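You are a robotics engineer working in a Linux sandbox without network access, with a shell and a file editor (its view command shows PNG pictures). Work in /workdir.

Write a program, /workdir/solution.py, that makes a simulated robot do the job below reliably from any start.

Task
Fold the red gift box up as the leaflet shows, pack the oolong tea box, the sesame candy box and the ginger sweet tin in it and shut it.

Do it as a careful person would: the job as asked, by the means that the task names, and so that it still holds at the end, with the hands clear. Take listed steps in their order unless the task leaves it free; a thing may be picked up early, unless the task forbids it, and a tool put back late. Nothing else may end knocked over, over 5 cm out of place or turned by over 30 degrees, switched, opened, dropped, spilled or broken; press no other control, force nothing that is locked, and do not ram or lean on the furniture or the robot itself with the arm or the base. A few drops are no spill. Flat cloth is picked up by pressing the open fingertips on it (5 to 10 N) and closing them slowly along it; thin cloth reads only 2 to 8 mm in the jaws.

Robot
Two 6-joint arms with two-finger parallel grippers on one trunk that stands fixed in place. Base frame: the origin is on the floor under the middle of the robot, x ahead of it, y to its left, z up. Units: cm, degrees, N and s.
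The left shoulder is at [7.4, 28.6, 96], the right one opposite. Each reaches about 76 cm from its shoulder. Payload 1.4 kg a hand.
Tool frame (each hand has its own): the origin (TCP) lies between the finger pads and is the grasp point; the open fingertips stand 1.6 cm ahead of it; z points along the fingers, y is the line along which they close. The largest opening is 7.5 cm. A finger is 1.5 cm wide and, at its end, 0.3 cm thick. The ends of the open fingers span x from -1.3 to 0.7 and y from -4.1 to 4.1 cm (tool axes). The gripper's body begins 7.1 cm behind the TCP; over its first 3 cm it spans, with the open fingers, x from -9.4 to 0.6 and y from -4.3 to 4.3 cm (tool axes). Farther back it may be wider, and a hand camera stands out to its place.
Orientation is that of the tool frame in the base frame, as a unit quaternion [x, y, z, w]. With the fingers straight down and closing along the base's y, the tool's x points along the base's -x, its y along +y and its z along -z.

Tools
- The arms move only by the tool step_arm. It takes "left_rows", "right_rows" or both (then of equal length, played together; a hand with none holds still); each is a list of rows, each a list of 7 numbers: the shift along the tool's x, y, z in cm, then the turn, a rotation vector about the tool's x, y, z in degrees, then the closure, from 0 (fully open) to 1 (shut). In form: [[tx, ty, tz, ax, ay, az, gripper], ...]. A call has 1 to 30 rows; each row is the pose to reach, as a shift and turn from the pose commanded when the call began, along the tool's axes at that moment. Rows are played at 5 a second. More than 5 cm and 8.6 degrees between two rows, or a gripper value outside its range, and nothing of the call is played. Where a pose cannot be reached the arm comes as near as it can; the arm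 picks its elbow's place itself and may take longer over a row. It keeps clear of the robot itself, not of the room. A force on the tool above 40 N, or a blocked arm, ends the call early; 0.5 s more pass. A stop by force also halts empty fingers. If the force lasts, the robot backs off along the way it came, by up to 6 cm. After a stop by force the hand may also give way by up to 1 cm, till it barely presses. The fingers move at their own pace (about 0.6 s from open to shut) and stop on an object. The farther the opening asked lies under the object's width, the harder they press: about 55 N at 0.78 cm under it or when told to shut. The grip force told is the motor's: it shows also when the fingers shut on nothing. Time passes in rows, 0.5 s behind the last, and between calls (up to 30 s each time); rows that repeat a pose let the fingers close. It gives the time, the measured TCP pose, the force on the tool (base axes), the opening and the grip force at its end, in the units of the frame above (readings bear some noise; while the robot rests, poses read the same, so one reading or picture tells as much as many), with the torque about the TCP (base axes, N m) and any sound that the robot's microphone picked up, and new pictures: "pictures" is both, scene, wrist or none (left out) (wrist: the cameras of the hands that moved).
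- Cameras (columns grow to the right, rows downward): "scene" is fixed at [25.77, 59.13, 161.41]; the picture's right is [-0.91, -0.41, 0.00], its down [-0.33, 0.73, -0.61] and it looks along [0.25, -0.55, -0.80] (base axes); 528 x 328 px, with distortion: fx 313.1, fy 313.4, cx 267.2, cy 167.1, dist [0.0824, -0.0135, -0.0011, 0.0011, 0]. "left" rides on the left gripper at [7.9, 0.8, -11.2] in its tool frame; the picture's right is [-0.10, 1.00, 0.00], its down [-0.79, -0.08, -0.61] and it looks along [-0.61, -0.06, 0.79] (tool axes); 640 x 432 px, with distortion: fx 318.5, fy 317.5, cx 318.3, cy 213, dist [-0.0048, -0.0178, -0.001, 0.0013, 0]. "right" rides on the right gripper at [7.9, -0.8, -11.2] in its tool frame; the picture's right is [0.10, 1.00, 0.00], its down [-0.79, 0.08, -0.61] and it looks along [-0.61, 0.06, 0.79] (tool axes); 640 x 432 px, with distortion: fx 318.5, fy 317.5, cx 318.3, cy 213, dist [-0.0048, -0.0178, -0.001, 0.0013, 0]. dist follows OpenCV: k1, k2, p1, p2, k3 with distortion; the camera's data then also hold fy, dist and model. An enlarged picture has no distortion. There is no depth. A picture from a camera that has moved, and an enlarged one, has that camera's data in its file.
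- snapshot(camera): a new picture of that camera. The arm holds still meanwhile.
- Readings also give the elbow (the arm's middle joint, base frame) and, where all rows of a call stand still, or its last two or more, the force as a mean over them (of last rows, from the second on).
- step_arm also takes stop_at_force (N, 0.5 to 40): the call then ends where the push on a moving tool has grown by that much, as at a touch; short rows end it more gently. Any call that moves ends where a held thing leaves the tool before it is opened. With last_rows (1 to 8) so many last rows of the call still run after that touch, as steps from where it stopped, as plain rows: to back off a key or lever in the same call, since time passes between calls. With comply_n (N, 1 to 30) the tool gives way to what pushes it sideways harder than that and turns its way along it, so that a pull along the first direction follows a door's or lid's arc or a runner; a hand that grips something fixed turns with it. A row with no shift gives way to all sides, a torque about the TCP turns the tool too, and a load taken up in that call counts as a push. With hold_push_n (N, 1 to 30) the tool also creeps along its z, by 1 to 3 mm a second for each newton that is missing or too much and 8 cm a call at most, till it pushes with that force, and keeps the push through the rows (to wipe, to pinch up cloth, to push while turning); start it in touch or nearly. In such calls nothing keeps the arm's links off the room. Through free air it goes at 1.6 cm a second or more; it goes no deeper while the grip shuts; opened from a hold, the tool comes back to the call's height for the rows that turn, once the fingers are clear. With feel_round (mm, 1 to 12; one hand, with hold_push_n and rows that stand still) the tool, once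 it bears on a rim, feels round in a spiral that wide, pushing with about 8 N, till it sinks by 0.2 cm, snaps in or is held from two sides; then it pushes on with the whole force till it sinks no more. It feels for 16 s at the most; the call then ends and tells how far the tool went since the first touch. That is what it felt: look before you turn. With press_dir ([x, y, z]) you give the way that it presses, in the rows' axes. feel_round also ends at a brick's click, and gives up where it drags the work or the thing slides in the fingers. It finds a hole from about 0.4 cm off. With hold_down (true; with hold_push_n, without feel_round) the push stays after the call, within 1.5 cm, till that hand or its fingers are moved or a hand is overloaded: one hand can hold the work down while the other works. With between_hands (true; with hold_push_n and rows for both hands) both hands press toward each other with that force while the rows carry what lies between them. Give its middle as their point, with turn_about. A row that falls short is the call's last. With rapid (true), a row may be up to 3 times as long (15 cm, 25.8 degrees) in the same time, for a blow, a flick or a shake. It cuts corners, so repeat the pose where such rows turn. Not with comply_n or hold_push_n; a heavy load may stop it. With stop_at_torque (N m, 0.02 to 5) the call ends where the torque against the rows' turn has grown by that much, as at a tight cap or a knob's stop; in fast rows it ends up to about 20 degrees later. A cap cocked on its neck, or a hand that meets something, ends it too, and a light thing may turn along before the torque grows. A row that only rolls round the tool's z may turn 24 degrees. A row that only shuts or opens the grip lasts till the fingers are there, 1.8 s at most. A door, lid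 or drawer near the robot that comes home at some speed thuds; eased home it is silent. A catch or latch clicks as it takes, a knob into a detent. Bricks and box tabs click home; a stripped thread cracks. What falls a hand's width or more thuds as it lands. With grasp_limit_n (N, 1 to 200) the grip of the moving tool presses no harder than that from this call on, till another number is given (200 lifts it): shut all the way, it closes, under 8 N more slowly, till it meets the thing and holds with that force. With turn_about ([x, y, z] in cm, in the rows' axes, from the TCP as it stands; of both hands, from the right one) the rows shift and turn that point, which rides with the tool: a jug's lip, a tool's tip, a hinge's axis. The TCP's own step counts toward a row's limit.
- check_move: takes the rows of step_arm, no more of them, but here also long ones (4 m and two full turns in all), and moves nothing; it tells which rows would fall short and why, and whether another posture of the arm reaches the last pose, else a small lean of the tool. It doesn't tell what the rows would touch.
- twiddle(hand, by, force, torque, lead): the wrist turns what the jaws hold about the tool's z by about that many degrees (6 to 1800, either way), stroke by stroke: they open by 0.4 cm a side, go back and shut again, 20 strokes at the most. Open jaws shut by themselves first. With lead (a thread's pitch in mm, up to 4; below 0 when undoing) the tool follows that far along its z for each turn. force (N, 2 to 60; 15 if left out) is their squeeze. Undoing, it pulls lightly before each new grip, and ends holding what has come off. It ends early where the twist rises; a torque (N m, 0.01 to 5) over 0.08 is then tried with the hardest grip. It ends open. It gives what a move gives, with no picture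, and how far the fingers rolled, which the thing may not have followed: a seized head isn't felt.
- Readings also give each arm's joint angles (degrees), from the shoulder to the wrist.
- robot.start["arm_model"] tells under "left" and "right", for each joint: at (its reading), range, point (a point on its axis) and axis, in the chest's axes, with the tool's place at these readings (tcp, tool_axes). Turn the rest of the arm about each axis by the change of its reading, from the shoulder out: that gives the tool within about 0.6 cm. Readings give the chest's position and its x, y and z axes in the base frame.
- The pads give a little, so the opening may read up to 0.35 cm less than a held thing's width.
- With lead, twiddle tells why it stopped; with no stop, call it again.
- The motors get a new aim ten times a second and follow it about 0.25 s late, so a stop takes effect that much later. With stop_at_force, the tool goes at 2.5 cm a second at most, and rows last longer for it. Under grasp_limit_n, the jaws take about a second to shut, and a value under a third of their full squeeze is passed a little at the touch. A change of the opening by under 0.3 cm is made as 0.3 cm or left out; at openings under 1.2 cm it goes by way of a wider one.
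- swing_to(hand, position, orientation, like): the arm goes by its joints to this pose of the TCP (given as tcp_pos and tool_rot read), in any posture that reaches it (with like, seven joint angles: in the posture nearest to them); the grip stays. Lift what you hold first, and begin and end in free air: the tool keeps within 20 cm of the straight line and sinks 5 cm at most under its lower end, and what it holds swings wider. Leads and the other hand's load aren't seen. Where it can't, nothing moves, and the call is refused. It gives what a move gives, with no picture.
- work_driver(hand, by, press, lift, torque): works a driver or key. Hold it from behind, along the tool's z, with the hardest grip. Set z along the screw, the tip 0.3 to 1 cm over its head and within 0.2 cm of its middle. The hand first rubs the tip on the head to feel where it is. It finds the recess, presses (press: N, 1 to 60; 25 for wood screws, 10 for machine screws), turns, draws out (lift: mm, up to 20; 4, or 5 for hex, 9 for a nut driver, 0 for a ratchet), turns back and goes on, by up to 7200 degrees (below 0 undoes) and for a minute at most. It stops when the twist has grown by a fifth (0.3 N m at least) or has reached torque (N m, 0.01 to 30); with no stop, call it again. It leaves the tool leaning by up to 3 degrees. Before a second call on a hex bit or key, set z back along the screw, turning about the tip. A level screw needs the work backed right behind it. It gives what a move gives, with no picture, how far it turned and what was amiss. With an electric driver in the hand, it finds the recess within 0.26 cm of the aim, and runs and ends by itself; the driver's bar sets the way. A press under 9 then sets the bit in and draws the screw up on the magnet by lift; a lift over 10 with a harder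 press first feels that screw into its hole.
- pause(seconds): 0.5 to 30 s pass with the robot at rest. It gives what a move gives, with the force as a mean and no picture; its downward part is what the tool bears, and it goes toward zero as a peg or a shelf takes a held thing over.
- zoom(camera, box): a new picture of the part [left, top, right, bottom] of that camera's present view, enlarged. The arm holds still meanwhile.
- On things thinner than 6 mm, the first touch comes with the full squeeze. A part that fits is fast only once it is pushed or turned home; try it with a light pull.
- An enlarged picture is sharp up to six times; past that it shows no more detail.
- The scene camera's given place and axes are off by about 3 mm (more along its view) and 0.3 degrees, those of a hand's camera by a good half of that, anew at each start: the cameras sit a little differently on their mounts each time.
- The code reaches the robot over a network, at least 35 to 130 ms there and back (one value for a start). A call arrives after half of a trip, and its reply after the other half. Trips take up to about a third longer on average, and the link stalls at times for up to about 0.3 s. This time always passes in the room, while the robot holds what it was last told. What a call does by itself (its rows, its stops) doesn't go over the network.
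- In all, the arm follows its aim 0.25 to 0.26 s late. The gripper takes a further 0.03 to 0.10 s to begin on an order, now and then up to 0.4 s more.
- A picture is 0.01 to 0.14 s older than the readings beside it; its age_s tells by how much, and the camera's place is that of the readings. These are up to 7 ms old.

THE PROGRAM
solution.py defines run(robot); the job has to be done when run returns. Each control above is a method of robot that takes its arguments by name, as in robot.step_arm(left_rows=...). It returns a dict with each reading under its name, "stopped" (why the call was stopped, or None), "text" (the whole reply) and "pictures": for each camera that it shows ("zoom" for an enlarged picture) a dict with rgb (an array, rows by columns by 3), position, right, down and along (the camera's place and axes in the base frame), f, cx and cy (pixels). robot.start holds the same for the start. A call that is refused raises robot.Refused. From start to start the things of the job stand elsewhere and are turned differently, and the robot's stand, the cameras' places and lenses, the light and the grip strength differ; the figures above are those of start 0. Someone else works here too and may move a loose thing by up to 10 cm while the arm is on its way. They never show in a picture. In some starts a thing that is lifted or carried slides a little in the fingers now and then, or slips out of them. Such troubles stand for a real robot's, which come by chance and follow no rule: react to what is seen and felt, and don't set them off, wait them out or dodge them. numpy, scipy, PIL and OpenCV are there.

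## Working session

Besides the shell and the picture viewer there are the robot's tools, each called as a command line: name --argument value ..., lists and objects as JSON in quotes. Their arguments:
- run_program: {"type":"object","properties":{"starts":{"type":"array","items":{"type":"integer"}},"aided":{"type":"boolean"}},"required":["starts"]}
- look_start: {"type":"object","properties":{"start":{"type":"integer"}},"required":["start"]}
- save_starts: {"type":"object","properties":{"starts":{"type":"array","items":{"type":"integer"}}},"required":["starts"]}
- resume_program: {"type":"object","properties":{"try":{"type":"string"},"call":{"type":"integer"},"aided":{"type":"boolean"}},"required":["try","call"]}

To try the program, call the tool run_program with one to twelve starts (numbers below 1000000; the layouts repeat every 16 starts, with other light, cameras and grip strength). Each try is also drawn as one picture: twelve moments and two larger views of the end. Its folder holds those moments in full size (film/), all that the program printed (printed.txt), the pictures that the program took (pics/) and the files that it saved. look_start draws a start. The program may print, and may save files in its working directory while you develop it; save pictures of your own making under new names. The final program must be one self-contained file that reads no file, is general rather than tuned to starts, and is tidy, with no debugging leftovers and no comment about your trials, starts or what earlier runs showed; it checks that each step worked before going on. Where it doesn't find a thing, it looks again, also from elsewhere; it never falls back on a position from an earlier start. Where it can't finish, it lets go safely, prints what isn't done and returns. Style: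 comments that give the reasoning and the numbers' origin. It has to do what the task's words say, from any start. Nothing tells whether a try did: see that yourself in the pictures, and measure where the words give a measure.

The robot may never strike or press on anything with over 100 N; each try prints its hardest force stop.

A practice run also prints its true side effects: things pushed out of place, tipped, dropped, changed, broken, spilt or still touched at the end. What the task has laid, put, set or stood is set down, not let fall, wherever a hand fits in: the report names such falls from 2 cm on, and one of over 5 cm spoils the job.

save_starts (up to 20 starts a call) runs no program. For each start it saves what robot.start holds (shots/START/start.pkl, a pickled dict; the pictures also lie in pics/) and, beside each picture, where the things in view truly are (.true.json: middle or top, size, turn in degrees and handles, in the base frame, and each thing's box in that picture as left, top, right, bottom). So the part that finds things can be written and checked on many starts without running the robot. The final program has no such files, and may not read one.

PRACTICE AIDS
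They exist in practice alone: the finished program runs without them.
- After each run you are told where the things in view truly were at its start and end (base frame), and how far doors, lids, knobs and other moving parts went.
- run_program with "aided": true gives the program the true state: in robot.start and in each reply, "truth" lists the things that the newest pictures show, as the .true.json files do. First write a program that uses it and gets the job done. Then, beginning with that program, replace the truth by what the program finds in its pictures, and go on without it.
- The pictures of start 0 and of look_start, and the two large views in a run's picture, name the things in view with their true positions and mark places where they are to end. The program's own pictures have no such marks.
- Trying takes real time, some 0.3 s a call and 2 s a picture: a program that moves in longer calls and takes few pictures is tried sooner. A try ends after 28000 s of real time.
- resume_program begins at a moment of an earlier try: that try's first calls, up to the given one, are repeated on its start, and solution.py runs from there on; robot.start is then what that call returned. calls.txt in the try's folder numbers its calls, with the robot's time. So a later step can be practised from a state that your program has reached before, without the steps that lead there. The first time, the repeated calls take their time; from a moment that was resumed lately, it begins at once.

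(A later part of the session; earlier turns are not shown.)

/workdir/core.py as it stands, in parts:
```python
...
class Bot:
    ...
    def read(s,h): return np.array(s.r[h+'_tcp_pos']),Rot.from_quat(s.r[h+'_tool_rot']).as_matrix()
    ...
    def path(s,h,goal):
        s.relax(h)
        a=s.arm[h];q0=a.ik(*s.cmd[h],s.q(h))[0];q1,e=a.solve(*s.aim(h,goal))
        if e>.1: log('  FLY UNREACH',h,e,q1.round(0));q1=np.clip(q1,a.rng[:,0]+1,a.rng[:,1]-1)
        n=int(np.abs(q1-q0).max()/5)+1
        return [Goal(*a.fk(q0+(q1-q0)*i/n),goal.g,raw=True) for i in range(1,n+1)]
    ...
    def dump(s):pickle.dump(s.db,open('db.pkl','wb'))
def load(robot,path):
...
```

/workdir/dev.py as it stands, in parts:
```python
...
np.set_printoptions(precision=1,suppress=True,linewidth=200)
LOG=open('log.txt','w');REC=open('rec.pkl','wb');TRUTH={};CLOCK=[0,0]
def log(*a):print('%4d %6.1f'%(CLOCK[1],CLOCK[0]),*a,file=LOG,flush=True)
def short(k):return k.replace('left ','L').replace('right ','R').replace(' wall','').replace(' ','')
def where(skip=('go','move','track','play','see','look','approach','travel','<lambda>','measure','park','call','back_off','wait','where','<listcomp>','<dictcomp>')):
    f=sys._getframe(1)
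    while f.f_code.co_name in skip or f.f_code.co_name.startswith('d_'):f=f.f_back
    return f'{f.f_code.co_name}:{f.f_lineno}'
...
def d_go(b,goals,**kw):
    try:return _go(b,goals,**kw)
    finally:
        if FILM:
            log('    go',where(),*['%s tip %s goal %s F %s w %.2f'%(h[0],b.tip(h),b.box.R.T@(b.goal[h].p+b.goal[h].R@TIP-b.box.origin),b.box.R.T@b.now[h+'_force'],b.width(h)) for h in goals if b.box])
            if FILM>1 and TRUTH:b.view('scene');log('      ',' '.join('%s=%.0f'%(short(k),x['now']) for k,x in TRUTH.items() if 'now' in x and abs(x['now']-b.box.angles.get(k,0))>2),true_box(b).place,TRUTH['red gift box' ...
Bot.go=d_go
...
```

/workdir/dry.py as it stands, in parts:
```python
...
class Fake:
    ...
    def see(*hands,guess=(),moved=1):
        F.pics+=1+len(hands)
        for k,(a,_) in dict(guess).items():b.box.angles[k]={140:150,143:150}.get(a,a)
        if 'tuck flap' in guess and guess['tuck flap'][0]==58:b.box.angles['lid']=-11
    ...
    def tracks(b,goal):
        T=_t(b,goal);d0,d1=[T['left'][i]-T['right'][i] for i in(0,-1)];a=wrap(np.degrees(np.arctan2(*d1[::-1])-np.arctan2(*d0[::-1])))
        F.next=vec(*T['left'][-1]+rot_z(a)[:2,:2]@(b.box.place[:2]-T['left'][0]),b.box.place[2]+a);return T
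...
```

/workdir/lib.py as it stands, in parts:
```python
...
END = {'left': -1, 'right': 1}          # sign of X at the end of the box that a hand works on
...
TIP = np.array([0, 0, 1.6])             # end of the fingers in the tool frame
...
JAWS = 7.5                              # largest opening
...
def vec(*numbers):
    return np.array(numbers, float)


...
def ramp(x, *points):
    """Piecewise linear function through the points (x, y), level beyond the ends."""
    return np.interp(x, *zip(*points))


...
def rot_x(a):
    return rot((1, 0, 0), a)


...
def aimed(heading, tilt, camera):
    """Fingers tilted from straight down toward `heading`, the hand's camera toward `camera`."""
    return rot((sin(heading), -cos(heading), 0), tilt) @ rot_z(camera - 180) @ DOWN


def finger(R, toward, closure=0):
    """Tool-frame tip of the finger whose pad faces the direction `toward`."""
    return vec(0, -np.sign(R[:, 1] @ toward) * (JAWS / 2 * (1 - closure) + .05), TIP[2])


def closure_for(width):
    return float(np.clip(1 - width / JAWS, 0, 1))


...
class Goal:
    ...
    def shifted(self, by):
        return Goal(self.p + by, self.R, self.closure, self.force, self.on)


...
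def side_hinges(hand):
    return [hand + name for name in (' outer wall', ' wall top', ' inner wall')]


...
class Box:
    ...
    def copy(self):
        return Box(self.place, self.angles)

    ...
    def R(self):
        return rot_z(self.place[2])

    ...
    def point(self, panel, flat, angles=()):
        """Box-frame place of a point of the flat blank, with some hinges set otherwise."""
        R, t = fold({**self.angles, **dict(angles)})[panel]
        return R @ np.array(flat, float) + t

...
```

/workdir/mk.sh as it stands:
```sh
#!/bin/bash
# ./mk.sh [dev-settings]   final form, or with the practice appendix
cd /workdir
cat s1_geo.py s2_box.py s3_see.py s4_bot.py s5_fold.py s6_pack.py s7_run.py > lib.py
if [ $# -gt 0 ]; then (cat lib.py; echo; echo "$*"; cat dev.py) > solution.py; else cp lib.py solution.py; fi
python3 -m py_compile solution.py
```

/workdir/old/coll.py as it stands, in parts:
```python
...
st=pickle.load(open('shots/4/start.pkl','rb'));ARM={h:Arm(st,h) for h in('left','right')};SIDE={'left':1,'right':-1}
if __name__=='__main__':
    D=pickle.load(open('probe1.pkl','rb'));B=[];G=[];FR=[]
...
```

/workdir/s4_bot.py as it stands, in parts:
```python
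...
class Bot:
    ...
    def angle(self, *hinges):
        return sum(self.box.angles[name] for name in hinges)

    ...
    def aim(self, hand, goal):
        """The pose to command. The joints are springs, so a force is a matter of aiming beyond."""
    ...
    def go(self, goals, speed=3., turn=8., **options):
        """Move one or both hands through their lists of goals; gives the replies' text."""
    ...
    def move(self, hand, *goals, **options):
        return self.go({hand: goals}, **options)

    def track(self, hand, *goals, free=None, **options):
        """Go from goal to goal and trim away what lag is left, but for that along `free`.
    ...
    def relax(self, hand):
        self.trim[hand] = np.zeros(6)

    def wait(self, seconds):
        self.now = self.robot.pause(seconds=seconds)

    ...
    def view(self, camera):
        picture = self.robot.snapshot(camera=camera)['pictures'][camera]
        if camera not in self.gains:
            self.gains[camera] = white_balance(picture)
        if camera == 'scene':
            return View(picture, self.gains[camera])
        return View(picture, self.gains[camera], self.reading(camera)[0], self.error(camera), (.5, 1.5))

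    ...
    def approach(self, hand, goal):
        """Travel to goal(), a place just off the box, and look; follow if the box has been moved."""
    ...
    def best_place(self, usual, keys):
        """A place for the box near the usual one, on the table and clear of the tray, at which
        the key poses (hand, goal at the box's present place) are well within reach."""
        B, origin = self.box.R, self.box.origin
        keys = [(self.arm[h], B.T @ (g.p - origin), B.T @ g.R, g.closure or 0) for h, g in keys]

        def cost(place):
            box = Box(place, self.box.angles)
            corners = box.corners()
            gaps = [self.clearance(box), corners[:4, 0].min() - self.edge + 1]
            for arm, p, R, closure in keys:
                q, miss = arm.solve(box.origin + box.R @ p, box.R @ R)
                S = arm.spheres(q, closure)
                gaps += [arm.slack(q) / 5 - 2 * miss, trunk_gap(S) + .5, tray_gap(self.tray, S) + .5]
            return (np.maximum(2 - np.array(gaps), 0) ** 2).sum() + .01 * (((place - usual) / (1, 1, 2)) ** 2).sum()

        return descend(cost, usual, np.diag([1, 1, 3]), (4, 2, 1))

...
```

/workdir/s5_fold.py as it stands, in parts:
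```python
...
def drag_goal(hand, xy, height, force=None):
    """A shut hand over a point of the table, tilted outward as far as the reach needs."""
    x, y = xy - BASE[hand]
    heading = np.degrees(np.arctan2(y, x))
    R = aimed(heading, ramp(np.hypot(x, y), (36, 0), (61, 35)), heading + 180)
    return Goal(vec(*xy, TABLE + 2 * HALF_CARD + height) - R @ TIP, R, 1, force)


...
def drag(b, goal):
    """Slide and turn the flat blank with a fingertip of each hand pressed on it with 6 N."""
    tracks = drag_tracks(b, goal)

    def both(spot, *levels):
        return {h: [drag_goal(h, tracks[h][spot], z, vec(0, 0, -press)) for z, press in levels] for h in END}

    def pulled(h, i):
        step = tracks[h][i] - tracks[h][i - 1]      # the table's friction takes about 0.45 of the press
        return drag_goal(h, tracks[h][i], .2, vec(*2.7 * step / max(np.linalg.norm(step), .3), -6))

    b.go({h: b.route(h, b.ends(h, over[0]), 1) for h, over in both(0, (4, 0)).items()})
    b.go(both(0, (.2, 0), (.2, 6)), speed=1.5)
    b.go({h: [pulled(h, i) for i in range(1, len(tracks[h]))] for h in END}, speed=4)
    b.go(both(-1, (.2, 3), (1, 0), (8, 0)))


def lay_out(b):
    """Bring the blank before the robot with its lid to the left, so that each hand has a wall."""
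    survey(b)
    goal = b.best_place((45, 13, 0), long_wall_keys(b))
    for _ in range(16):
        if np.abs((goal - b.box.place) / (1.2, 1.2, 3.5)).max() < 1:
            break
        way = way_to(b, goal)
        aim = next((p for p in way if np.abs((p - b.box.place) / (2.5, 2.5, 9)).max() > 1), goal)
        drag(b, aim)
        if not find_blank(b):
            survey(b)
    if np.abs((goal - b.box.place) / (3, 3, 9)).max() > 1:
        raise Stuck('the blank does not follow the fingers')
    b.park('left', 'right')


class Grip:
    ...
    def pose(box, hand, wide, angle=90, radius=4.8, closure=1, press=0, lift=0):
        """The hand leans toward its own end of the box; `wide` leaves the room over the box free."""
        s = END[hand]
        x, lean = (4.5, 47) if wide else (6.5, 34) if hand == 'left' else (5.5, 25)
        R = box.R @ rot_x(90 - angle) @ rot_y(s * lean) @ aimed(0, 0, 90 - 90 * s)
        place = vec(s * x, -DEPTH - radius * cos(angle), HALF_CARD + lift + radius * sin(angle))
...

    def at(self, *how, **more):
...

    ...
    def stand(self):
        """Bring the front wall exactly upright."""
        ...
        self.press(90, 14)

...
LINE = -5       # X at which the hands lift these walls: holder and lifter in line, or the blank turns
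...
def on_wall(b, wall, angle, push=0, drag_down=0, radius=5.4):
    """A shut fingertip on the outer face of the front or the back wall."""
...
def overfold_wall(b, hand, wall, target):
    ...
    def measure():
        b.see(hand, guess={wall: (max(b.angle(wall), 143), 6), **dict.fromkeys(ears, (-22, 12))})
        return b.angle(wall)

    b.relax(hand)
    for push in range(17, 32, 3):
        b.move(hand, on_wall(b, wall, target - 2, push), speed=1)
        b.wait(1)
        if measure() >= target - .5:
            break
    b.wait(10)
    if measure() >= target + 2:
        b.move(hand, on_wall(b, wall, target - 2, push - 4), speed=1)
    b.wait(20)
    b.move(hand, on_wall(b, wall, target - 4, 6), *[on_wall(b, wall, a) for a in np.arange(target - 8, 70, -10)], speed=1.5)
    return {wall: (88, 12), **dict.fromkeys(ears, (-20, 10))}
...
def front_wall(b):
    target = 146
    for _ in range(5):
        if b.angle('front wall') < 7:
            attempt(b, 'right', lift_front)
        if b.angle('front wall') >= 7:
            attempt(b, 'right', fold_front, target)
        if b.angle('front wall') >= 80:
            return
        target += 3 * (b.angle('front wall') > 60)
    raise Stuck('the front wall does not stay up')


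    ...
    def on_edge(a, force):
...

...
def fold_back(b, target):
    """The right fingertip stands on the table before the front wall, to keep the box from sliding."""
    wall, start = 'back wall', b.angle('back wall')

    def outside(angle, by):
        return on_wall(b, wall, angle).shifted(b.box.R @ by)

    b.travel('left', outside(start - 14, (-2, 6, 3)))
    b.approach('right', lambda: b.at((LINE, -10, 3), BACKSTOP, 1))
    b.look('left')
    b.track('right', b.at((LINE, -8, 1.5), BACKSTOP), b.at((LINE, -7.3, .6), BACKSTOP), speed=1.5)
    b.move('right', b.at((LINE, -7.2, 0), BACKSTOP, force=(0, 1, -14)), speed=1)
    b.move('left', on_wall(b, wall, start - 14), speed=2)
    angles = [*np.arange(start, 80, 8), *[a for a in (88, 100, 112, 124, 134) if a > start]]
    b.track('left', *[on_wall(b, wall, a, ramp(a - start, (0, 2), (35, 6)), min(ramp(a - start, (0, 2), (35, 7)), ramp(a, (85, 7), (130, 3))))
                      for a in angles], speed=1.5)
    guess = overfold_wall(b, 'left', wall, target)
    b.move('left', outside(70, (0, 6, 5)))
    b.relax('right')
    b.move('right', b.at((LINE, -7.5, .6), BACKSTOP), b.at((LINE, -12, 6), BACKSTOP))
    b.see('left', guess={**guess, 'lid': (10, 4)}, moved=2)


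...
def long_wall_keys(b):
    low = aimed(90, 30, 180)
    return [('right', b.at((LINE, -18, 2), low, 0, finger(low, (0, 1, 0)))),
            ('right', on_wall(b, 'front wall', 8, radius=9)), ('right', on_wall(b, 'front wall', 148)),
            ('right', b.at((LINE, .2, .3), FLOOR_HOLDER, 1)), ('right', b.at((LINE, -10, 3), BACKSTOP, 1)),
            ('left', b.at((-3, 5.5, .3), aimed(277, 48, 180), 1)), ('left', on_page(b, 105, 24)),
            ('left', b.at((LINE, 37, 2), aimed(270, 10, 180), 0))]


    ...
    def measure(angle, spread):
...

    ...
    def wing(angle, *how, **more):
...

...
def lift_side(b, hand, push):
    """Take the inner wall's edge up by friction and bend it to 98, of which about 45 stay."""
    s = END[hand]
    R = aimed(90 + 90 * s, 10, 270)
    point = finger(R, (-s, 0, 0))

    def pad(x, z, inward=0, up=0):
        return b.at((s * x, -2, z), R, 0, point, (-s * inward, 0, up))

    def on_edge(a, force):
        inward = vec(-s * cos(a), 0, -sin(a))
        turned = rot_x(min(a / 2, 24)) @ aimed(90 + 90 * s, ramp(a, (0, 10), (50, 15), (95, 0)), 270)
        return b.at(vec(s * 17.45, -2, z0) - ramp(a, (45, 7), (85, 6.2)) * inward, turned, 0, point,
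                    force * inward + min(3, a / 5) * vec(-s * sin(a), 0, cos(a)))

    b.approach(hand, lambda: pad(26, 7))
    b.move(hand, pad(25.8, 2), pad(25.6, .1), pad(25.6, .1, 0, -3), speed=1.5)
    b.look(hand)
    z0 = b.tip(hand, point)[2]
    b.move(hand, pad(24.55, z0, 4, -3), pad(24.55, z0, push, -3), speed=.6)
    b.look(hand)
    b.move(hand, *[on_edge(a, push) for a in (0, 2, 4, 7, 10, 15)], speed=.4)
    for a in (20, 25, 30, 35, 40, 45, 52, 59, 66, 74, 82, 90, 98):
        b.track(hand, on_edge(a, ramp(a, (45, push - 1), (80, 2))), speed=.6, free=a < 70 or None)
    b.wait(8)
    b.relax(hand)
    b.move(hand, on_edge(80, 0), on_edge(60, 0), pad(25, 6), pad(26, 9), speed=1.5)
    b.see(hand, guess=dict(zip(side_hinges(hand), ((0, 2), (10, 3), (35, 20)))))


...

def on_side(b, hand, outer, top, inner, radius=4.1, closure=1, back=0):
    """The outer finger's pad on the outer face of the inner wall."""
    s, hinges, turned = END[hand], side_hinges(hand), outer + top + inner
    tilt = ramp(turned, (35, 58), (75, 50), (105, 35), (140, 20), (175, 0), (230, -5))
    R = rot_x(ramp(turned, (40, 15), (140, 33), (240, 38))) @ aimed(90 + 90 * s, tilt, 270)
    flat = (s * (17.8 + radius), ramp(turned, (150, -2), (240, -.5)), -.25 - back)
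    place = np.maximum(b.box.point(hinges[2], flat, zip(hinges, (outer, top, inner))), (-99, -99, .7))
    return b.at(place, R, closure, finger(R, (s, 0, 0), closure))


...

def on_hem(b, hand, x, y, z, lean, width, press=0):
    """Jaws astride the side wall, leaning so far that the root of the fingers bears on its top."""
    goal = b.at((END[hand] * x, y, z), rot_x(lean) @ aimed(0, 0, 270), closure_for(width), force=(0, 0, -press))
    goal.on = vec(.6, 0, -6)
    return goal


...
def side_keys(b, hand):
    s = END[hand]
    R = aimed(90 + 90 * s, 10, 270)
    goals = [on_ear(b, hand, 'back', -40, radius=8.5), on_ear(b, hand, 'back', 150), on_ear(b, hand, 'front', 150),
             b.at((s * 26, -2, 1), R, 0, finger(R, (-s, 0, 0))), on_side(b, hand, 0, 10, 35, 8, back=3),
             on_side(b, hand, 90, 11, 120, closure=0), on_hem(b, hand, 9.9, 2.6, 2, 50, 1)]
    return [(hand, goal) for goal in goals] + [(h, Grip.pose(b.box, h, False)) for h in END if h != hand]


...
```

```bash
cd /workdir && grep -n "def side_lift" -A32 f4.py | cut -c1-260; cat > pic.py <<'E'
"""pic.py RUN cols width t0:t1[:cam] ... | n numbers: pictures of the records with those call numbers"""
import sys,pickle,glob,os,numpy as np,cv2
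def run_dir(r):return sorted(glob.glob(f'/workdir/runs/{r}*'))[-1] if not os.path.isdir(f'/workdir/runs/{r}') else f'/workdir/runs/{r}'
def records(r):
    d=run_dir(r);f=open(d+'/rec.pkl','rb');R=[]
    while f.peek(1):R.append(pickle.load(f))
    if not os.path.exists(d+'/hash.pkl'):pickle.dump({int(cv2.imread(p).sum(dtype=np.int64)):p for p in glob.glob(d+'/pics/*.png')},open(d+'/hash.pkl','wb'))
    H=pickle.load(open(d+'/hash.pkl','rb'))
    for x in R:
        x['run']=os.path.basename(d)
        for v in x['views']:v['file']=H.get(v['hash'])
    return R
def mosaic(ims,cols,w):
    h=int(w*.66);W=np.zeros((h*((len(ims)+cols-1)//cols),w*cols,3),np.uint8)
    for i,(t,im) in enumerate(ims):
        k=min(w/im.shape[1],h/im.shape[0]);im=cv2.resize(im,None,fx=k,fy=k,interpolation=cv2.INTER_AREA if k<1 else cv2.INTER_CUBIC)[:h,:w].copy();cv2.putText(im,t,(3,13),0,.45,(255,255,0),1)
        W[h*(i//cols):h*(i//cols)+im.shape[0],w*(i%cols):w*(i%cols)+im.shape[1]]=im
    cv2.imwrite('/workdir/v.png',W)
if __name__=='__main__':
    ims=[]
    for a in sys.argv[3:]:
        if not a[0].isdigit() or '_' in a:R=records(a);continue
        n,_,k=a.partition('.');x=min(R,key=lambda x:abs(x['n']-int(n)))
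        ims+=[(f"{x['run'][4:]} {x['n']}",cv2.imread(v['file'])) for i,v in enumerate(x['views']) if k=='' or i==int(k)]
    mosaic(ims,int(sys.argv[1]),int(sys.argv[2]))
E
python3 pic.py 4 400 074_start0 161 181 191 074_start15 161 309 341
```

```text
13:def side_lift(b,h):
14-    s=-SIDES[h];n=side_names(h);b.skip=NAMES;RL=ori(90+90*s,10,270);off=fing(RL,[-s,0,0]);Y=-2;L=lambda x,z,F=(0,0):b.at([s*x,Y,z],RL,0,off,[-s*F[0],0,F[1]])
15-    rep=lambda t:log(t,b.A(*n),b.tip(h,off),b.force(h).round(0),b.trim[h].round(1))
16-    b.fly(**{h:L(26,7)});b.look(h,tag='side');b.do(h,L(25.8,2),L(25.6,.1),L(25.6,.1,(0,-3)),v=1.5);b.look(h);z0=b.tip(h,off)[2]
17-    b.do(h,L(24.55,z0,(4,-3)),L(24.55,z0,(9,-3)),v=.6);b.look(h);rep('pushed')
18-    def E(c,N):
19-        d=V(-s*cos(c),0,-sin(c));R=RX(min(c/2,24))@ori(90+90*s,np.interp(c,[0,50,95],[10,15,0]),270)
20-        return b.at(V(s*17.45,Y,z0)-np.interp(c,[45,85],[7,6.2])*d,R,0,off,N*d+min(3,c/5)*V(-s*sin(c),0,cos(c)))
21-    b.do(h,*[E(a,9) for a in(0,2,4,7,10,15)],v=.4)
22-    for A in((20,25,30),(35,40,45),(52,59,66),(74,82,90),(98,)):
23-        b.track(h,*[E(a,np.interp(a,[45,80],[8,2])) for a in A],v=.6,along=True if A[0]<70 else None);b.snap(h);rep(A[-1])
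24-    b.wait(8);b.relax(h);b.do(h,E(80,0),E(60,0),L(25,6),L(26,9),v=1.5,pictures='wrist');rep('set');b.look(h)
25-    if sum(b.A(*n))<10 and not b.dry:b.dump();raise SystemExit
26-def side_roll(b,h,grip):
27-    s=-SIDES[h];n=side_names(h);a0,t0,i0=b.A(*n);b.skip=NAMES
28-    def G(a,t,i,r=4.2,g=0,dn=0):
29-        c=a+t+i;R=RX(np.interp(c,[40,140,240],[15,33,38]))@ori(90+90*s,np.interp(c,[35,75,105,140,175,230],[58,50,35,20,0,-5]),270)
30-        P=on_panel(b,n[2],[s*(17.8+r),np.interp(c,[150,240],[-2,-.5]),-.25-dn],dict(zip(n,(a,t,i))));P[2]=max(P[2],.7)
31-        return b.at(P,R,g,fing(R,[s,0,0],g))
32-    rep=lambda t:log(t,b.A(*n),b.A('front wall','back wall',h+' front ear',h+' back ear'),b.tip(h,fing(b.box.R.T@b.pose(h)[1],[s,0,0],b.g[h])),b.trim[h].round(0))
33-    b.travel(h,G(a0,t0,i0,8,1,3));b.look(h,tag='roll');b.track(h,G(a0,t0,i0,6,1,2.2),G(a0,t0,i0,4.2,1,1.2),v=1.5);b.snap(h);rep('in')
34-    b.track(h,G(a0,t0,i0+3,4.1,1,.3),*[G(*x,4.1,1) for x in((2,5,52),(5,7,64),(9,9,76),(15,10,86)) if x[2]>i0+8],v=1.5);b.snap(h);rep('fold')
35-    b.track(h,*[G(*x,4.1,1) for x in((26,10,90),(38,10,91),(50,10,92))],v=1.5);b.snap(h);rep('rise')
36-    b.do(h,*[G(50,10,92,4.1,g) for g in(.8,.6,.4,.2,0)],v=1);b.track(h,G(62,10,92),G(74,10,92),G(86,10,94),v=1.5);b.snap(h);rep('up')
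37-    if b.A(n[0])[0]<60 and not b.dry:b.dump();raise SystemExit
38-    h=='right' and grip.stand();b.track(h,*[G(90,11,i) for i in(104,116,128,136)],v=.7,w=4);b.snap(h);rep('down')
39-def side_click(b,h):
40-    s=-SIDES[h];n=side_names(h);b.skip=NAMES
41-    rep=lambda t:log(t,b.A(*n),b.A('front wall','back wall'),b.tip(h),b.force(h).round(0),b.r[h+'_width'])
42-    def P(x,y,z,lean,w,F=0):
43-        g=b.at([s*x,y,z],RX(lean)@ori(0,0,270),1-w/7.5,F=[0,0,-F]);g.on=V(.6,0,-6);return g
44-    for w,xo,y,z,lean in((5.5,12.5,.5,3.7,42),(3.6,10.6,1.8,3.7,47),(2.2,10.6,2.6,3.5,50)):
45-        b.track(h,*[P(xo-w/2,y,z,lean,w)]*2,v=.7,grasp_limit_n=40)
```

View /workdir/v.png

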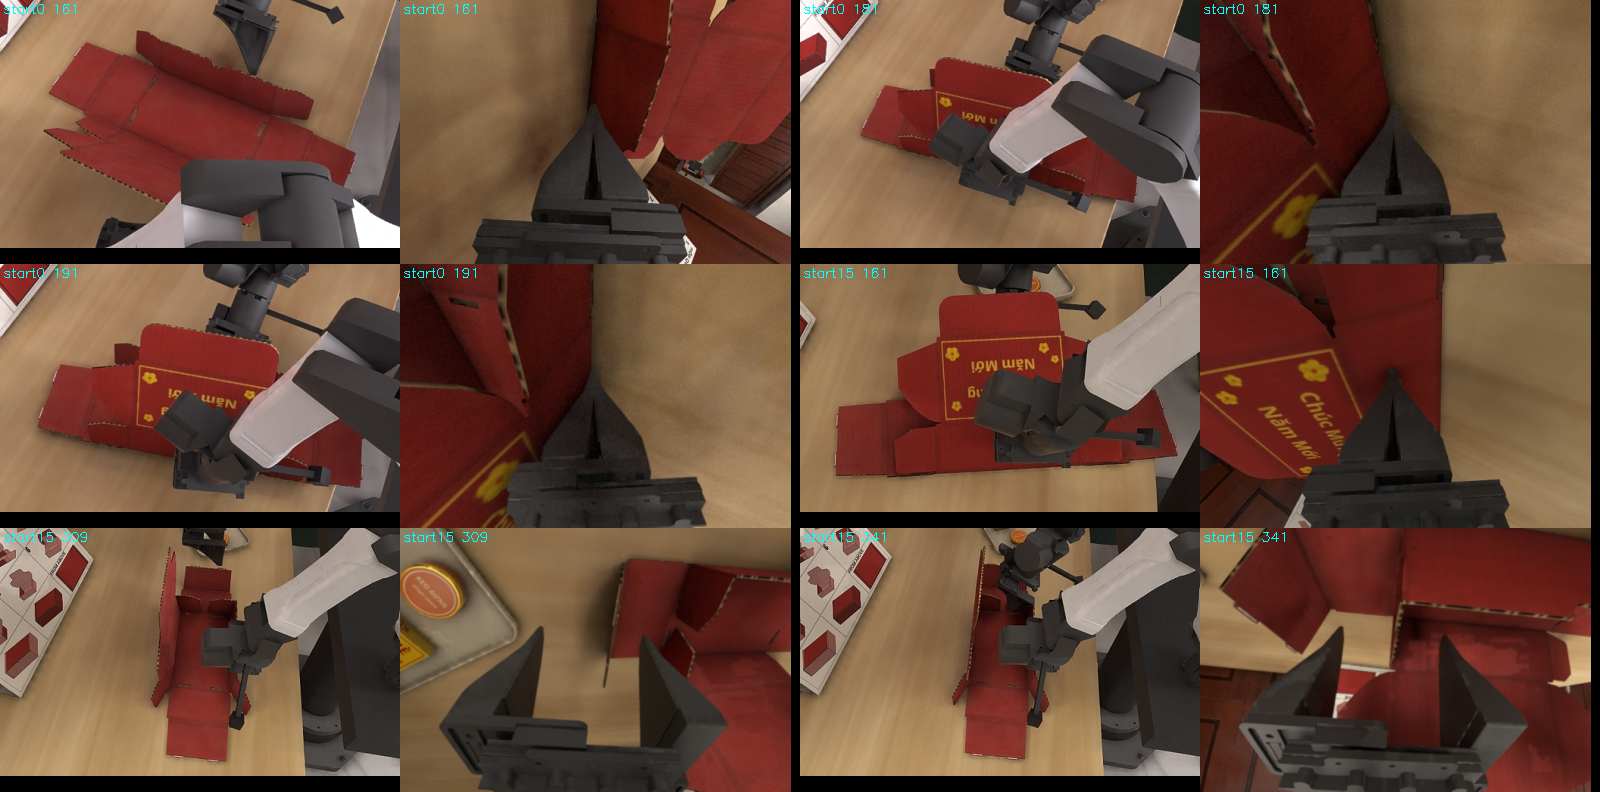

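```bash
cd /workdir && sed -n '160,166p' core.py | cut -c1-250; for r in 066 067; do grep -h -A12 "^pushed" runs/${r}_start15/log.txt | grep -v "look\|BOX" | cut -c1-130 | head -12; done; grep learn runs/074_start0/log.txt | awk '$1>130&&$1<185' | cut -c1-120; grep learn runs/074_start15/log.txt | awk '$1>281&&$1<330' | cut -c1-120; grep -n "def back_press" -A22 f2.py | cut -c1-240
```

```text
    def track(s,h,*goals,gain=.7,along=None,**kw):
        for w in goals:
            s.do(h,w,**kw);p,R=s.pose(h);e=np.r_[w.p-p,rv(w.R@R.T)];J=s.jac(h)
            if along is not None:
                n=w.F/np.linalg.norm(w.F) if along is True else s.box.R@along;e[:3]-=n*(n@(w.p+w.R@TIP-p-R@TIP))
            W=np.diag([1,1,1,.35,.35,.35]);J=W@J;lim=V(2.5,2.5,2.5,9,9,5)
            s.trim[h]=np.clip(s.trim[h]+gain*J.T@np.linalg.solve(J@J.T+.002*np.eye(6),W@e),-lim,lim)
pushed [0, 0, 0] [-24.87  -2.31  -0.13] [-7. -1.  4.] [0. 0. 0. 0. 0. 0.]
30 [0, 14, 14] [-23.56  -2.01   3.1 ] [-6.  3.  1.] [-0.5 -0.5  0.6 -0.7 -0.8  0.6]
45 [6, 18, 35] [-20.63  -2.05   4.33] [-5.  0.  1.] [ 1.5  0.3  0.5 -1.6  4.6  2.6]
66 [8, 18, 45] [-19.57  -1.93   5.19] [-2.  2. -1.] [ 1.1  0.3 -0.3 -0.2  3.3  2.1]
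90 [14, 20, 56] [-17.77  -1.99   6.22] [-4. -1.  3.] [-0.1  0.4 -0.7  1.   1.7  1. ]
98 [15, 21, 63] [-16.93  -2.02   6.45] [-3.  0.  3.] [-0.   1.1 -0.9  0.7  1.1  1.3]
set [4, 9, 36] [-25.83  -2.52   8.4 ] [-0. -0. -1.] [0. 0. 0. 0. 0. 0.]
SAVED leftlift t 688.9
  reg roll l 152 / 255 [-0.1  0.2  0.   0.3 -0.2  0.4] sd [0.07 0.09 0.1 ]
in [4, 9, 36] [90, 88, 82, 91] [-21.49  -2.32   2.71] [ 0. -0.  0. -1. -1.  1.]
fold [18, 21, 70] [90, 88, 82, 91] [-16.54  -2.04   5.94] [ 1. -1.  1. -1. -1.  2.]
rise [3, 7, 43] [90, 88, 82, 91] [-11.11  -2.16   8.13] [ 0. -0. -0. -1. -0.  1.]
pushed [0, 0, 0] [-24.9  -2.4   0. ] [-10.   1.   4.] [0. 0. 0. 0. 0. 0.]
30 [0, 15, 15] [-23.59  -2.12   3.34] [-7.  3.  3.] [-0.5 -0.5  0.3 -0.8 -1.2  0.4]
45 [4, 21, 38] [-20.26  -2.25   4.41] [-4.  3.  2.] [ 1.4 -0.8  1.6 -4.3  4.   2.7]
66 [6, 22, 47] [-19.26  -2.1    5.19] [-2.  2. -1.] [ 1.4 -0.5  0.5 -3.2  3.4  2.4]
90 [13, 22, 54] [-17.73  -2.01   6.25] [-3. -3.  0.] [-0.3 -0.8 -0.7 -1.   1.2  0.7]
98 [13, 24, 62] [-16.99  -2.05   6.26] [-4. -4.  1.] [-0.1 -0.6 -0.8 -1.   0.6  0.8]
set [0, 11, 35] [-25.77  -2.34   8.43] [ 0.  2. -1.] [0. 0. 0. 0. 0. 0.]
SAVED leftlift t 687.8
  reg roll l 144 / 273 [-0.2  0.1  0.2 -0.   0.6  0.2] sd [0.06 0.11 0.09]
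in [0, 11, 35] [91, 89, 90, 92] [-21.71  -2.01   2.37] [ 0. -0. -0. -1. -1.  1.]
fold [18, 22, 61] [91, 89, 90, 92] [-16.85  -1.95   6.09] [ 1. -1.  1. -1. -2.  2.]
rise [58, 23, 74] [91, 89, 90, 92] [-11.21  -1.99   8.14] [ 1. -1.  1. -0. -1.  1.]
 181  272.9   learn overfold_wall:1231 left hits 23 [-0.3  0.9 -0.7 -0.6 -0.5 -0.4]
40:def back_press(b,X=-5):
41-    h='left';a0=b.A('back wall')[0]
42-    def W(a,F=0,T=0,r=5.5):return b.at(on_panel(b,'back wall',[X,6.4+r,-.45],{'back wall':a}),RY(-10)@ori(280,np.interp(a,[60,90,125],[58,45,30]),190),1,F=[0,-F*sin(a)*(1 if F<8 else .8)-T*cos(a),F*cos(a)-T*sin(a)])
43-    RH=RY(-18)@ori(90,27,180);b.do('right',b.at([X,.2,.6],RH,1),b.at([X,-.8,5],RH,1),b.at([X,-3,10],RH,1),v=2);RH=ori(88,52,180)
44-    w=W(a0-14);w.p=w.p+b.box.R@V(-2,6,3);b.fly(left=w,right=b.at([X,-10,3],RH,1));b.look(h,tag='press');b.look('right',tag='stop')
45-    b.track('right',b.at([X,-8,1.5],RH,1),b.at([X,-7.3,.6],RH,1),v=1.5);b.do('right',b.at([X,-7.2,0],RH,1,F=[0,1,-14]),v=1,tag='backstop');b.do(h,W(a0-14),v=2)
46-    for A in(np.arange(a0,80,8),(88,100,112),(124,134)):
47-        b.track(h,*[W(x,np.interp(x,[a0,a0+35],[2,6]),np.interp(x,[a0,a0+35,130],[2,7,3])) for x in A],v=1.5);b.snap('scene');b.ang();log(b.tip(h),b.tip('right'))
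48-    press_wall(b,h,'back',W,154);w=W(70);w.p=w.p+b.box.R@V(0,6,5);b.do(h,w);b.do('right',b.at([X,-7.5,.6],RH,1),b.at([X,-12,6],RH,1));b.guess({'back wall':92,'lid':11,'left back ear':-26,'right back ear':-26});b.snap('scene');b.ang('end'
```

```bash
cd /workdir && python3 - <<'E'
s=open('s5_fold.py').read()
def rep(a,b,n=1):
    global s
    assert a in s,a
    s=s.replace(a,b,n)
rep('''"""Take the inner wall's edge up by friction and bend it to 98, of which about 45 stay."""''','''"""Take the inner wall's edge up by friction and bend it to 80, of which about 40 stay."""''')
rep("ramp(a, (0, 10), (50, 15), (95, 0)), 270)","ramp(a, (0, 10), (50, 15)), 270)")
rep("ramp(a, (45, 7), (85, 6.2)) * inward","ramp(a, (45, 7), (80, 6.5)) * inward")
rep("for a in (20, 25, 30, 35, 40, 45, 52, 59, 66, 74, 82, 90, 98):","for a in (20, 25, 30, 35, 40, 45, 52, 59, 66, 73, 80):")
rep('''    b.move(hand, on_edge(80, 0), on_edge(60, 0), pad(25, 6), pad(26, 9), speed=1.5)
    b.see(hand, guess=dict(zip(side_hinges(hand), ((0, 2), (10, 3), (35, 20)))))''','''    b.move(hand, on_edge(65, 0), on_edge(50, 0), pad(25, 6), pad(26, 9), speed=1.5)
    b.see(hand, guess=dict(zip(side_hinges(hand), ((0, 2), (5, 4), (32, 20)))))''')
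a=s.index('def on_side(');b=s.index('def on_hem(')
s=s[:a]+'''def on_side(b, hand, outer, top, inner, radius=4.3, width=4, back=0, tilt=None, pad=-1):
    """A fingertip on the outer face of the inner wall: that of the outer finger, whose pad faces
    into the box, or with pad = 1 that of the inner one."""
    s, hinges, turned, closure = END[hand], side_hinges(hand), outer + top + inner, closure_for(width)
    if tilt is None:        # under 80 degrees to the wall, so that it is the pad's edge that bears
        tilt = ramp(turned, (40, 48), (100, 38), (130, 25), (150, 12), (170, -3), (190, -10))
    R = rot_x(ramp(turned, (40, 15), (140, 33), (240, 38))) @ aimed(90 + 90 * s, tilt, 270)
    flat = (s * (17.8 + radius), ramp(turned, (150, -2), (240, -.5)), -.2 - back)
    place = np.maximum(b.box.point(hinges[2], flat, zip(hinges, (outer, top, inner))), (-99, -99, .7))
    return b.at(place, R, closure, finger(R, (pad * s, 0, 0), closure))


def roll_side(b, hand):
    """Raise the outer wall and roll the inner wall over the ears into the box.

    The inner wall is folded first, so that its far corner passes under the lid's wing. Bent 28
    beyond where it stays, it presses on the pad hard enough for that to draw the outer wall up.
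    """
    hinges = side_hinges(hand)
    start = np.array([b.angle(name) for name in hinges])
    inner = np.clip(start[2] + 28, 68, 105)

    def side(*how, **more):
        return on_side(b, hand, *how, **more)

    far, off = ramp(start.sum(), (90, 8.5), (130, 4.3)), ramp(start.sum(), (90, 1.5), (130, 3))
    b.approach(hand, lambda: side(*start, far, back=off))
    b.track(hand, side(*start, (far + 4.3) / 2, back=1.3), side(*start, back=.8), side(*start), speed=1.5)
    folded = vec(start[0] + 12, 17, inner - 5)
    way = [*np.linspace(start, folded, 6)[1:], *[(a, 18, inner) for a in np.arange(86, folded[0] + 4, -11)[::-1]]]
    b.track(hand, *[side(*angles) for angles in way], speed=1.5)
    b.see(hand, guess=dict(zip(hinges, ((84, 25), (15, 5), (inner, 15)))))
    if b.angle(hinges[0]) < 60:
        return False
    if b.grip.angle < 90:
        b.grip.stand()
    # Shut and opened again, the jaws change fingers: the outer one comes to lie outside the box.
    over = (90, 15, max(inner + 5, 88))
    b.track(hand, side(*over), side(*over, tilt=0), speed=1)
    b.move(hand, *[side(*over, width=width, tilt=0) for width in (3, 2, 1, 0)], speed=1)
    b.move(hand, *[side(*over, width=width, tilt=0, pad=1) for width in (1.5, 3, 4.5, 6, JAWS)], speed=1)
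    way = np.linspace(over, (90, 11, 136), 5)[1:]
    b.track(hand, *[side(*angles, 4.1, JAWS, tilt=-4, pad=1) for angles in way], speed=.7, turn=4)
    return True


'''+s[b:]
rep('''on_side(b, hand, 0, 10, 35, 8, back=3),
             on_side(b, hand, 90, 11, 120, closure=0),''','''on_side(b, hand, 0, 5, 35, 8.5, back=1.5),
             on_side(b, hand, 90, 15, 88),''')
# back wall
rep('''    angles = [*np.arange(start, 80, 8), *[a for a in (88, 100, 112, 124, 134) if a > start]]
    b.track('left', *[on_wall(b, wall, a, ramp(a - start, (0, 2), (35, 6)), min(ramp(a - start, (0, 2), (35, 7)), ramp(a, (85, 7), (130, 3))))
                      for a in angles], speed=1.5)
''','''    # The tip slides toward the crease on the way, and its friction keeps the floor from tipping up.
    angles = [*np.arange(start, 80, 8), *[a for a in (86, 95, 104, 114, 124, 134) if a > start]]
    b.track('left', *[on_wall(b, wall, a, ramp(a - start, (0, 1), (45, 6)), ramp(a - start, (0, 1), (25, 2.5)),
                              ramp(a, (50, 6.2), (100, 4.6), (134, 5))) for a in angles], speed=1.5)
''')
rep('''        b.see(hand, guess={wall: (max(b.angle(wall), 143), 6), **dict.fromkeys(ears, (-22, 12))})
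        return b.angle(wall)

    b.relax(hand)
    for push in range(17, 32, 3):
        b.move(hand, on_wall(b, wall, target - 2, push), speed=1)
        b.wait(1)
        if measure() >= target - .5:
            break
    b.wait(10)
    if measure() >= target + 2:
        b.move(hand, on_wall(b, wall, target - 2, push - 4), speed=1)
    b.wait(20)
''','''        b.see(hand, guess={wall: (max(b.angle(wall), 143), 6), **dict.fromkeys(ears, (-22, 12))}, moved=2)
        return b.angle(wall)

    b.relax(hand)
    for push in range(18, 34, 3):
        b.move(hand, on_wall(b, wall, target - 2, push), speed=1)
        b.wait(1)
        if not 120 < measure() < target - .5:
            break
    if b.angle(wall) > 120:
        b.wait(10)
        if measure() >= target + 2:
            b.move(hand, on_wall(b, wall, target - 2, push - 4), speed=1)
        b.wait(20)
''')
rep('''    def pulled(h, i):
        step = tracks[h][i] - tracks[h][i - 1]      # the table's friction takes about 0.45 of the press
        return drag_goal(h, tracks[h][i], .2, vec(*2.7 * step / max(np.linalg.norm(step), .3), -6))
''','''    def pulled(h, i):
        step = tracks[h][i] - tracks[h][i - 1]      # the table's friction takes about 0.45 of the press
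        return drag_goal(h, tracks[h][i], .2, vec(*2.7 * step / max(np.linalg.norm(step), .3), -6))

    def lag(h):
        p, R = b.pose(h)
        return vec(*np.clip(tracks[h][-1] - (p + R @ TIP)[:2], -2.5, 2.5), 0)
''')
rep('''    b.go(both(-1, (.2, 3), (1, 0), (8, 0)))''','''    for _ in range(2):      # the soft wrists trail behind
        b.go({h: [b.goal[h].shifted(lag(h))] for h in END})
    b.go(both(-1, (.2, 3), (1, 0), (8, 0)))''')
rep("(1.2, 1.2, 3.5)","(1.5, 1.5, 4.5)")
rep("    target = 146\n","    target = 147\n")
rep('''    return [('right', b.at((LINE, -18, 2), low, 0, finger(low, (0, 1, 0)))),''','''    steep = aimed(90, 8, 180)
    return [('right', b.at((LINE, -18, 2), low, 0, finger(low, (0, 1, 0)))),
            ('right', b.at((LINE, -13, 1), steep, 0, finger(steep, (0, 1, 0)), (0, 12, 0))),''')
open('s5_fold.py','w').write(s)
s=open('s4_bot.py').read()
rep('''        keys = [(self.arm[h], B.T @ (g.p - origin), B.T @ g.R, g.closure or 0) for h, g in keys]''','''        keys = [(self.arm[h], B.T @ (p - origin), B.T @ R, g.closure or 0) for h, g in keys for p, R in [self.aim(h, g)]]''')
open('s4_bot.py','w').write(s)
s=open('dev.py').read()
rep("        if FILM:\n","        if FILM and where().split(':')[0] in FILM:\n")
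rep("if FILM>1 and TRUTH:b.view('scene');log('      ',","if TRUTH and b.box and CLOCK[0]>LASTPIC[0]+1.5 and where()[:4]!='drag':LASTPIC[0]=CLOCK[0];b.view('scene');log('      ',")
rep("TRUTH={};","TRUTH={};LASTPIC=[0];")
rep("skip=('go',","skip=('<genexpr>','go',")
open('dev.py','w').write(s)
E
./mk.sh && timeout 550 python3 dry.py 15 3
```

```text
15 calls 490 pics 133 t 1112 cpu 25 drags 1 [45. 17.  0.] [ 38.  19. -88.] [ 44.5  12.5 -90. ] [  41.   12. -122.] [ 42.5  12.  -91. ] [ 42.5  12.  -91. ] [ 41.  11. -92.] [(210, 25, 0), (210, 40, 0), (180, 40, 0)]
    __init__:1073l trunk-0.1; __init__:1074l trunk-0.1; carry:1107l trunk-0.1; stroke:1438r tray-0.4; stroke:1437r trunk-0.2; roll_side:1605r arms-1.6; roll_side:1609r trunk-0.2; click_side:1624r trunk-0.7; click_side:1641r trunk-0.1; roll_side:1597l arms-0.4; roll_side:1605l arms-0.9
3 calls 488 pics 133 t 1104 cpu 24 drags 1 [44. 17.  0.] [ 36.  22. -88.] [ 44.5  12.5 -90. ] [  41.   12. -122.] [ 42.5  12.  -91. ] [ 42.5  12.  -91. ] [ 41.  11. -92.] [(282, 25, 10), (282, 40, 0), (180, 40, 0)]
    fold_back:1375r tray-1.7; fold_back:1384r tray-0.2; __init__:1073l trunk-0.1; __init__:1074l trunk-0.1; carry:1107l trunk-0.1; press:1112l arms-0.1 trunk-0.2; stroke:1451r trunk-0.6; stroke:1437r trunk-0.4; stroke:1438r trunk-0.1; lift_side:1536r tray-0.6; lift_side:1539r tray-0.1; roll_side:1594r trunk-0.7; stand:1117l arms-0.1 trunk-0.4; roll_side:1605r arms-1.0 trunk-0.8; roll_side:1606r trunk-0.7; roll_side:1607r trunk-0.7; roll_side:1609r trunk-0.4; click_side:1624r trunk-0.7; click_side:1641r trunk-0.2; roll_side:1597l arms-0.4; roll_side:1605l arms-0.9
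```

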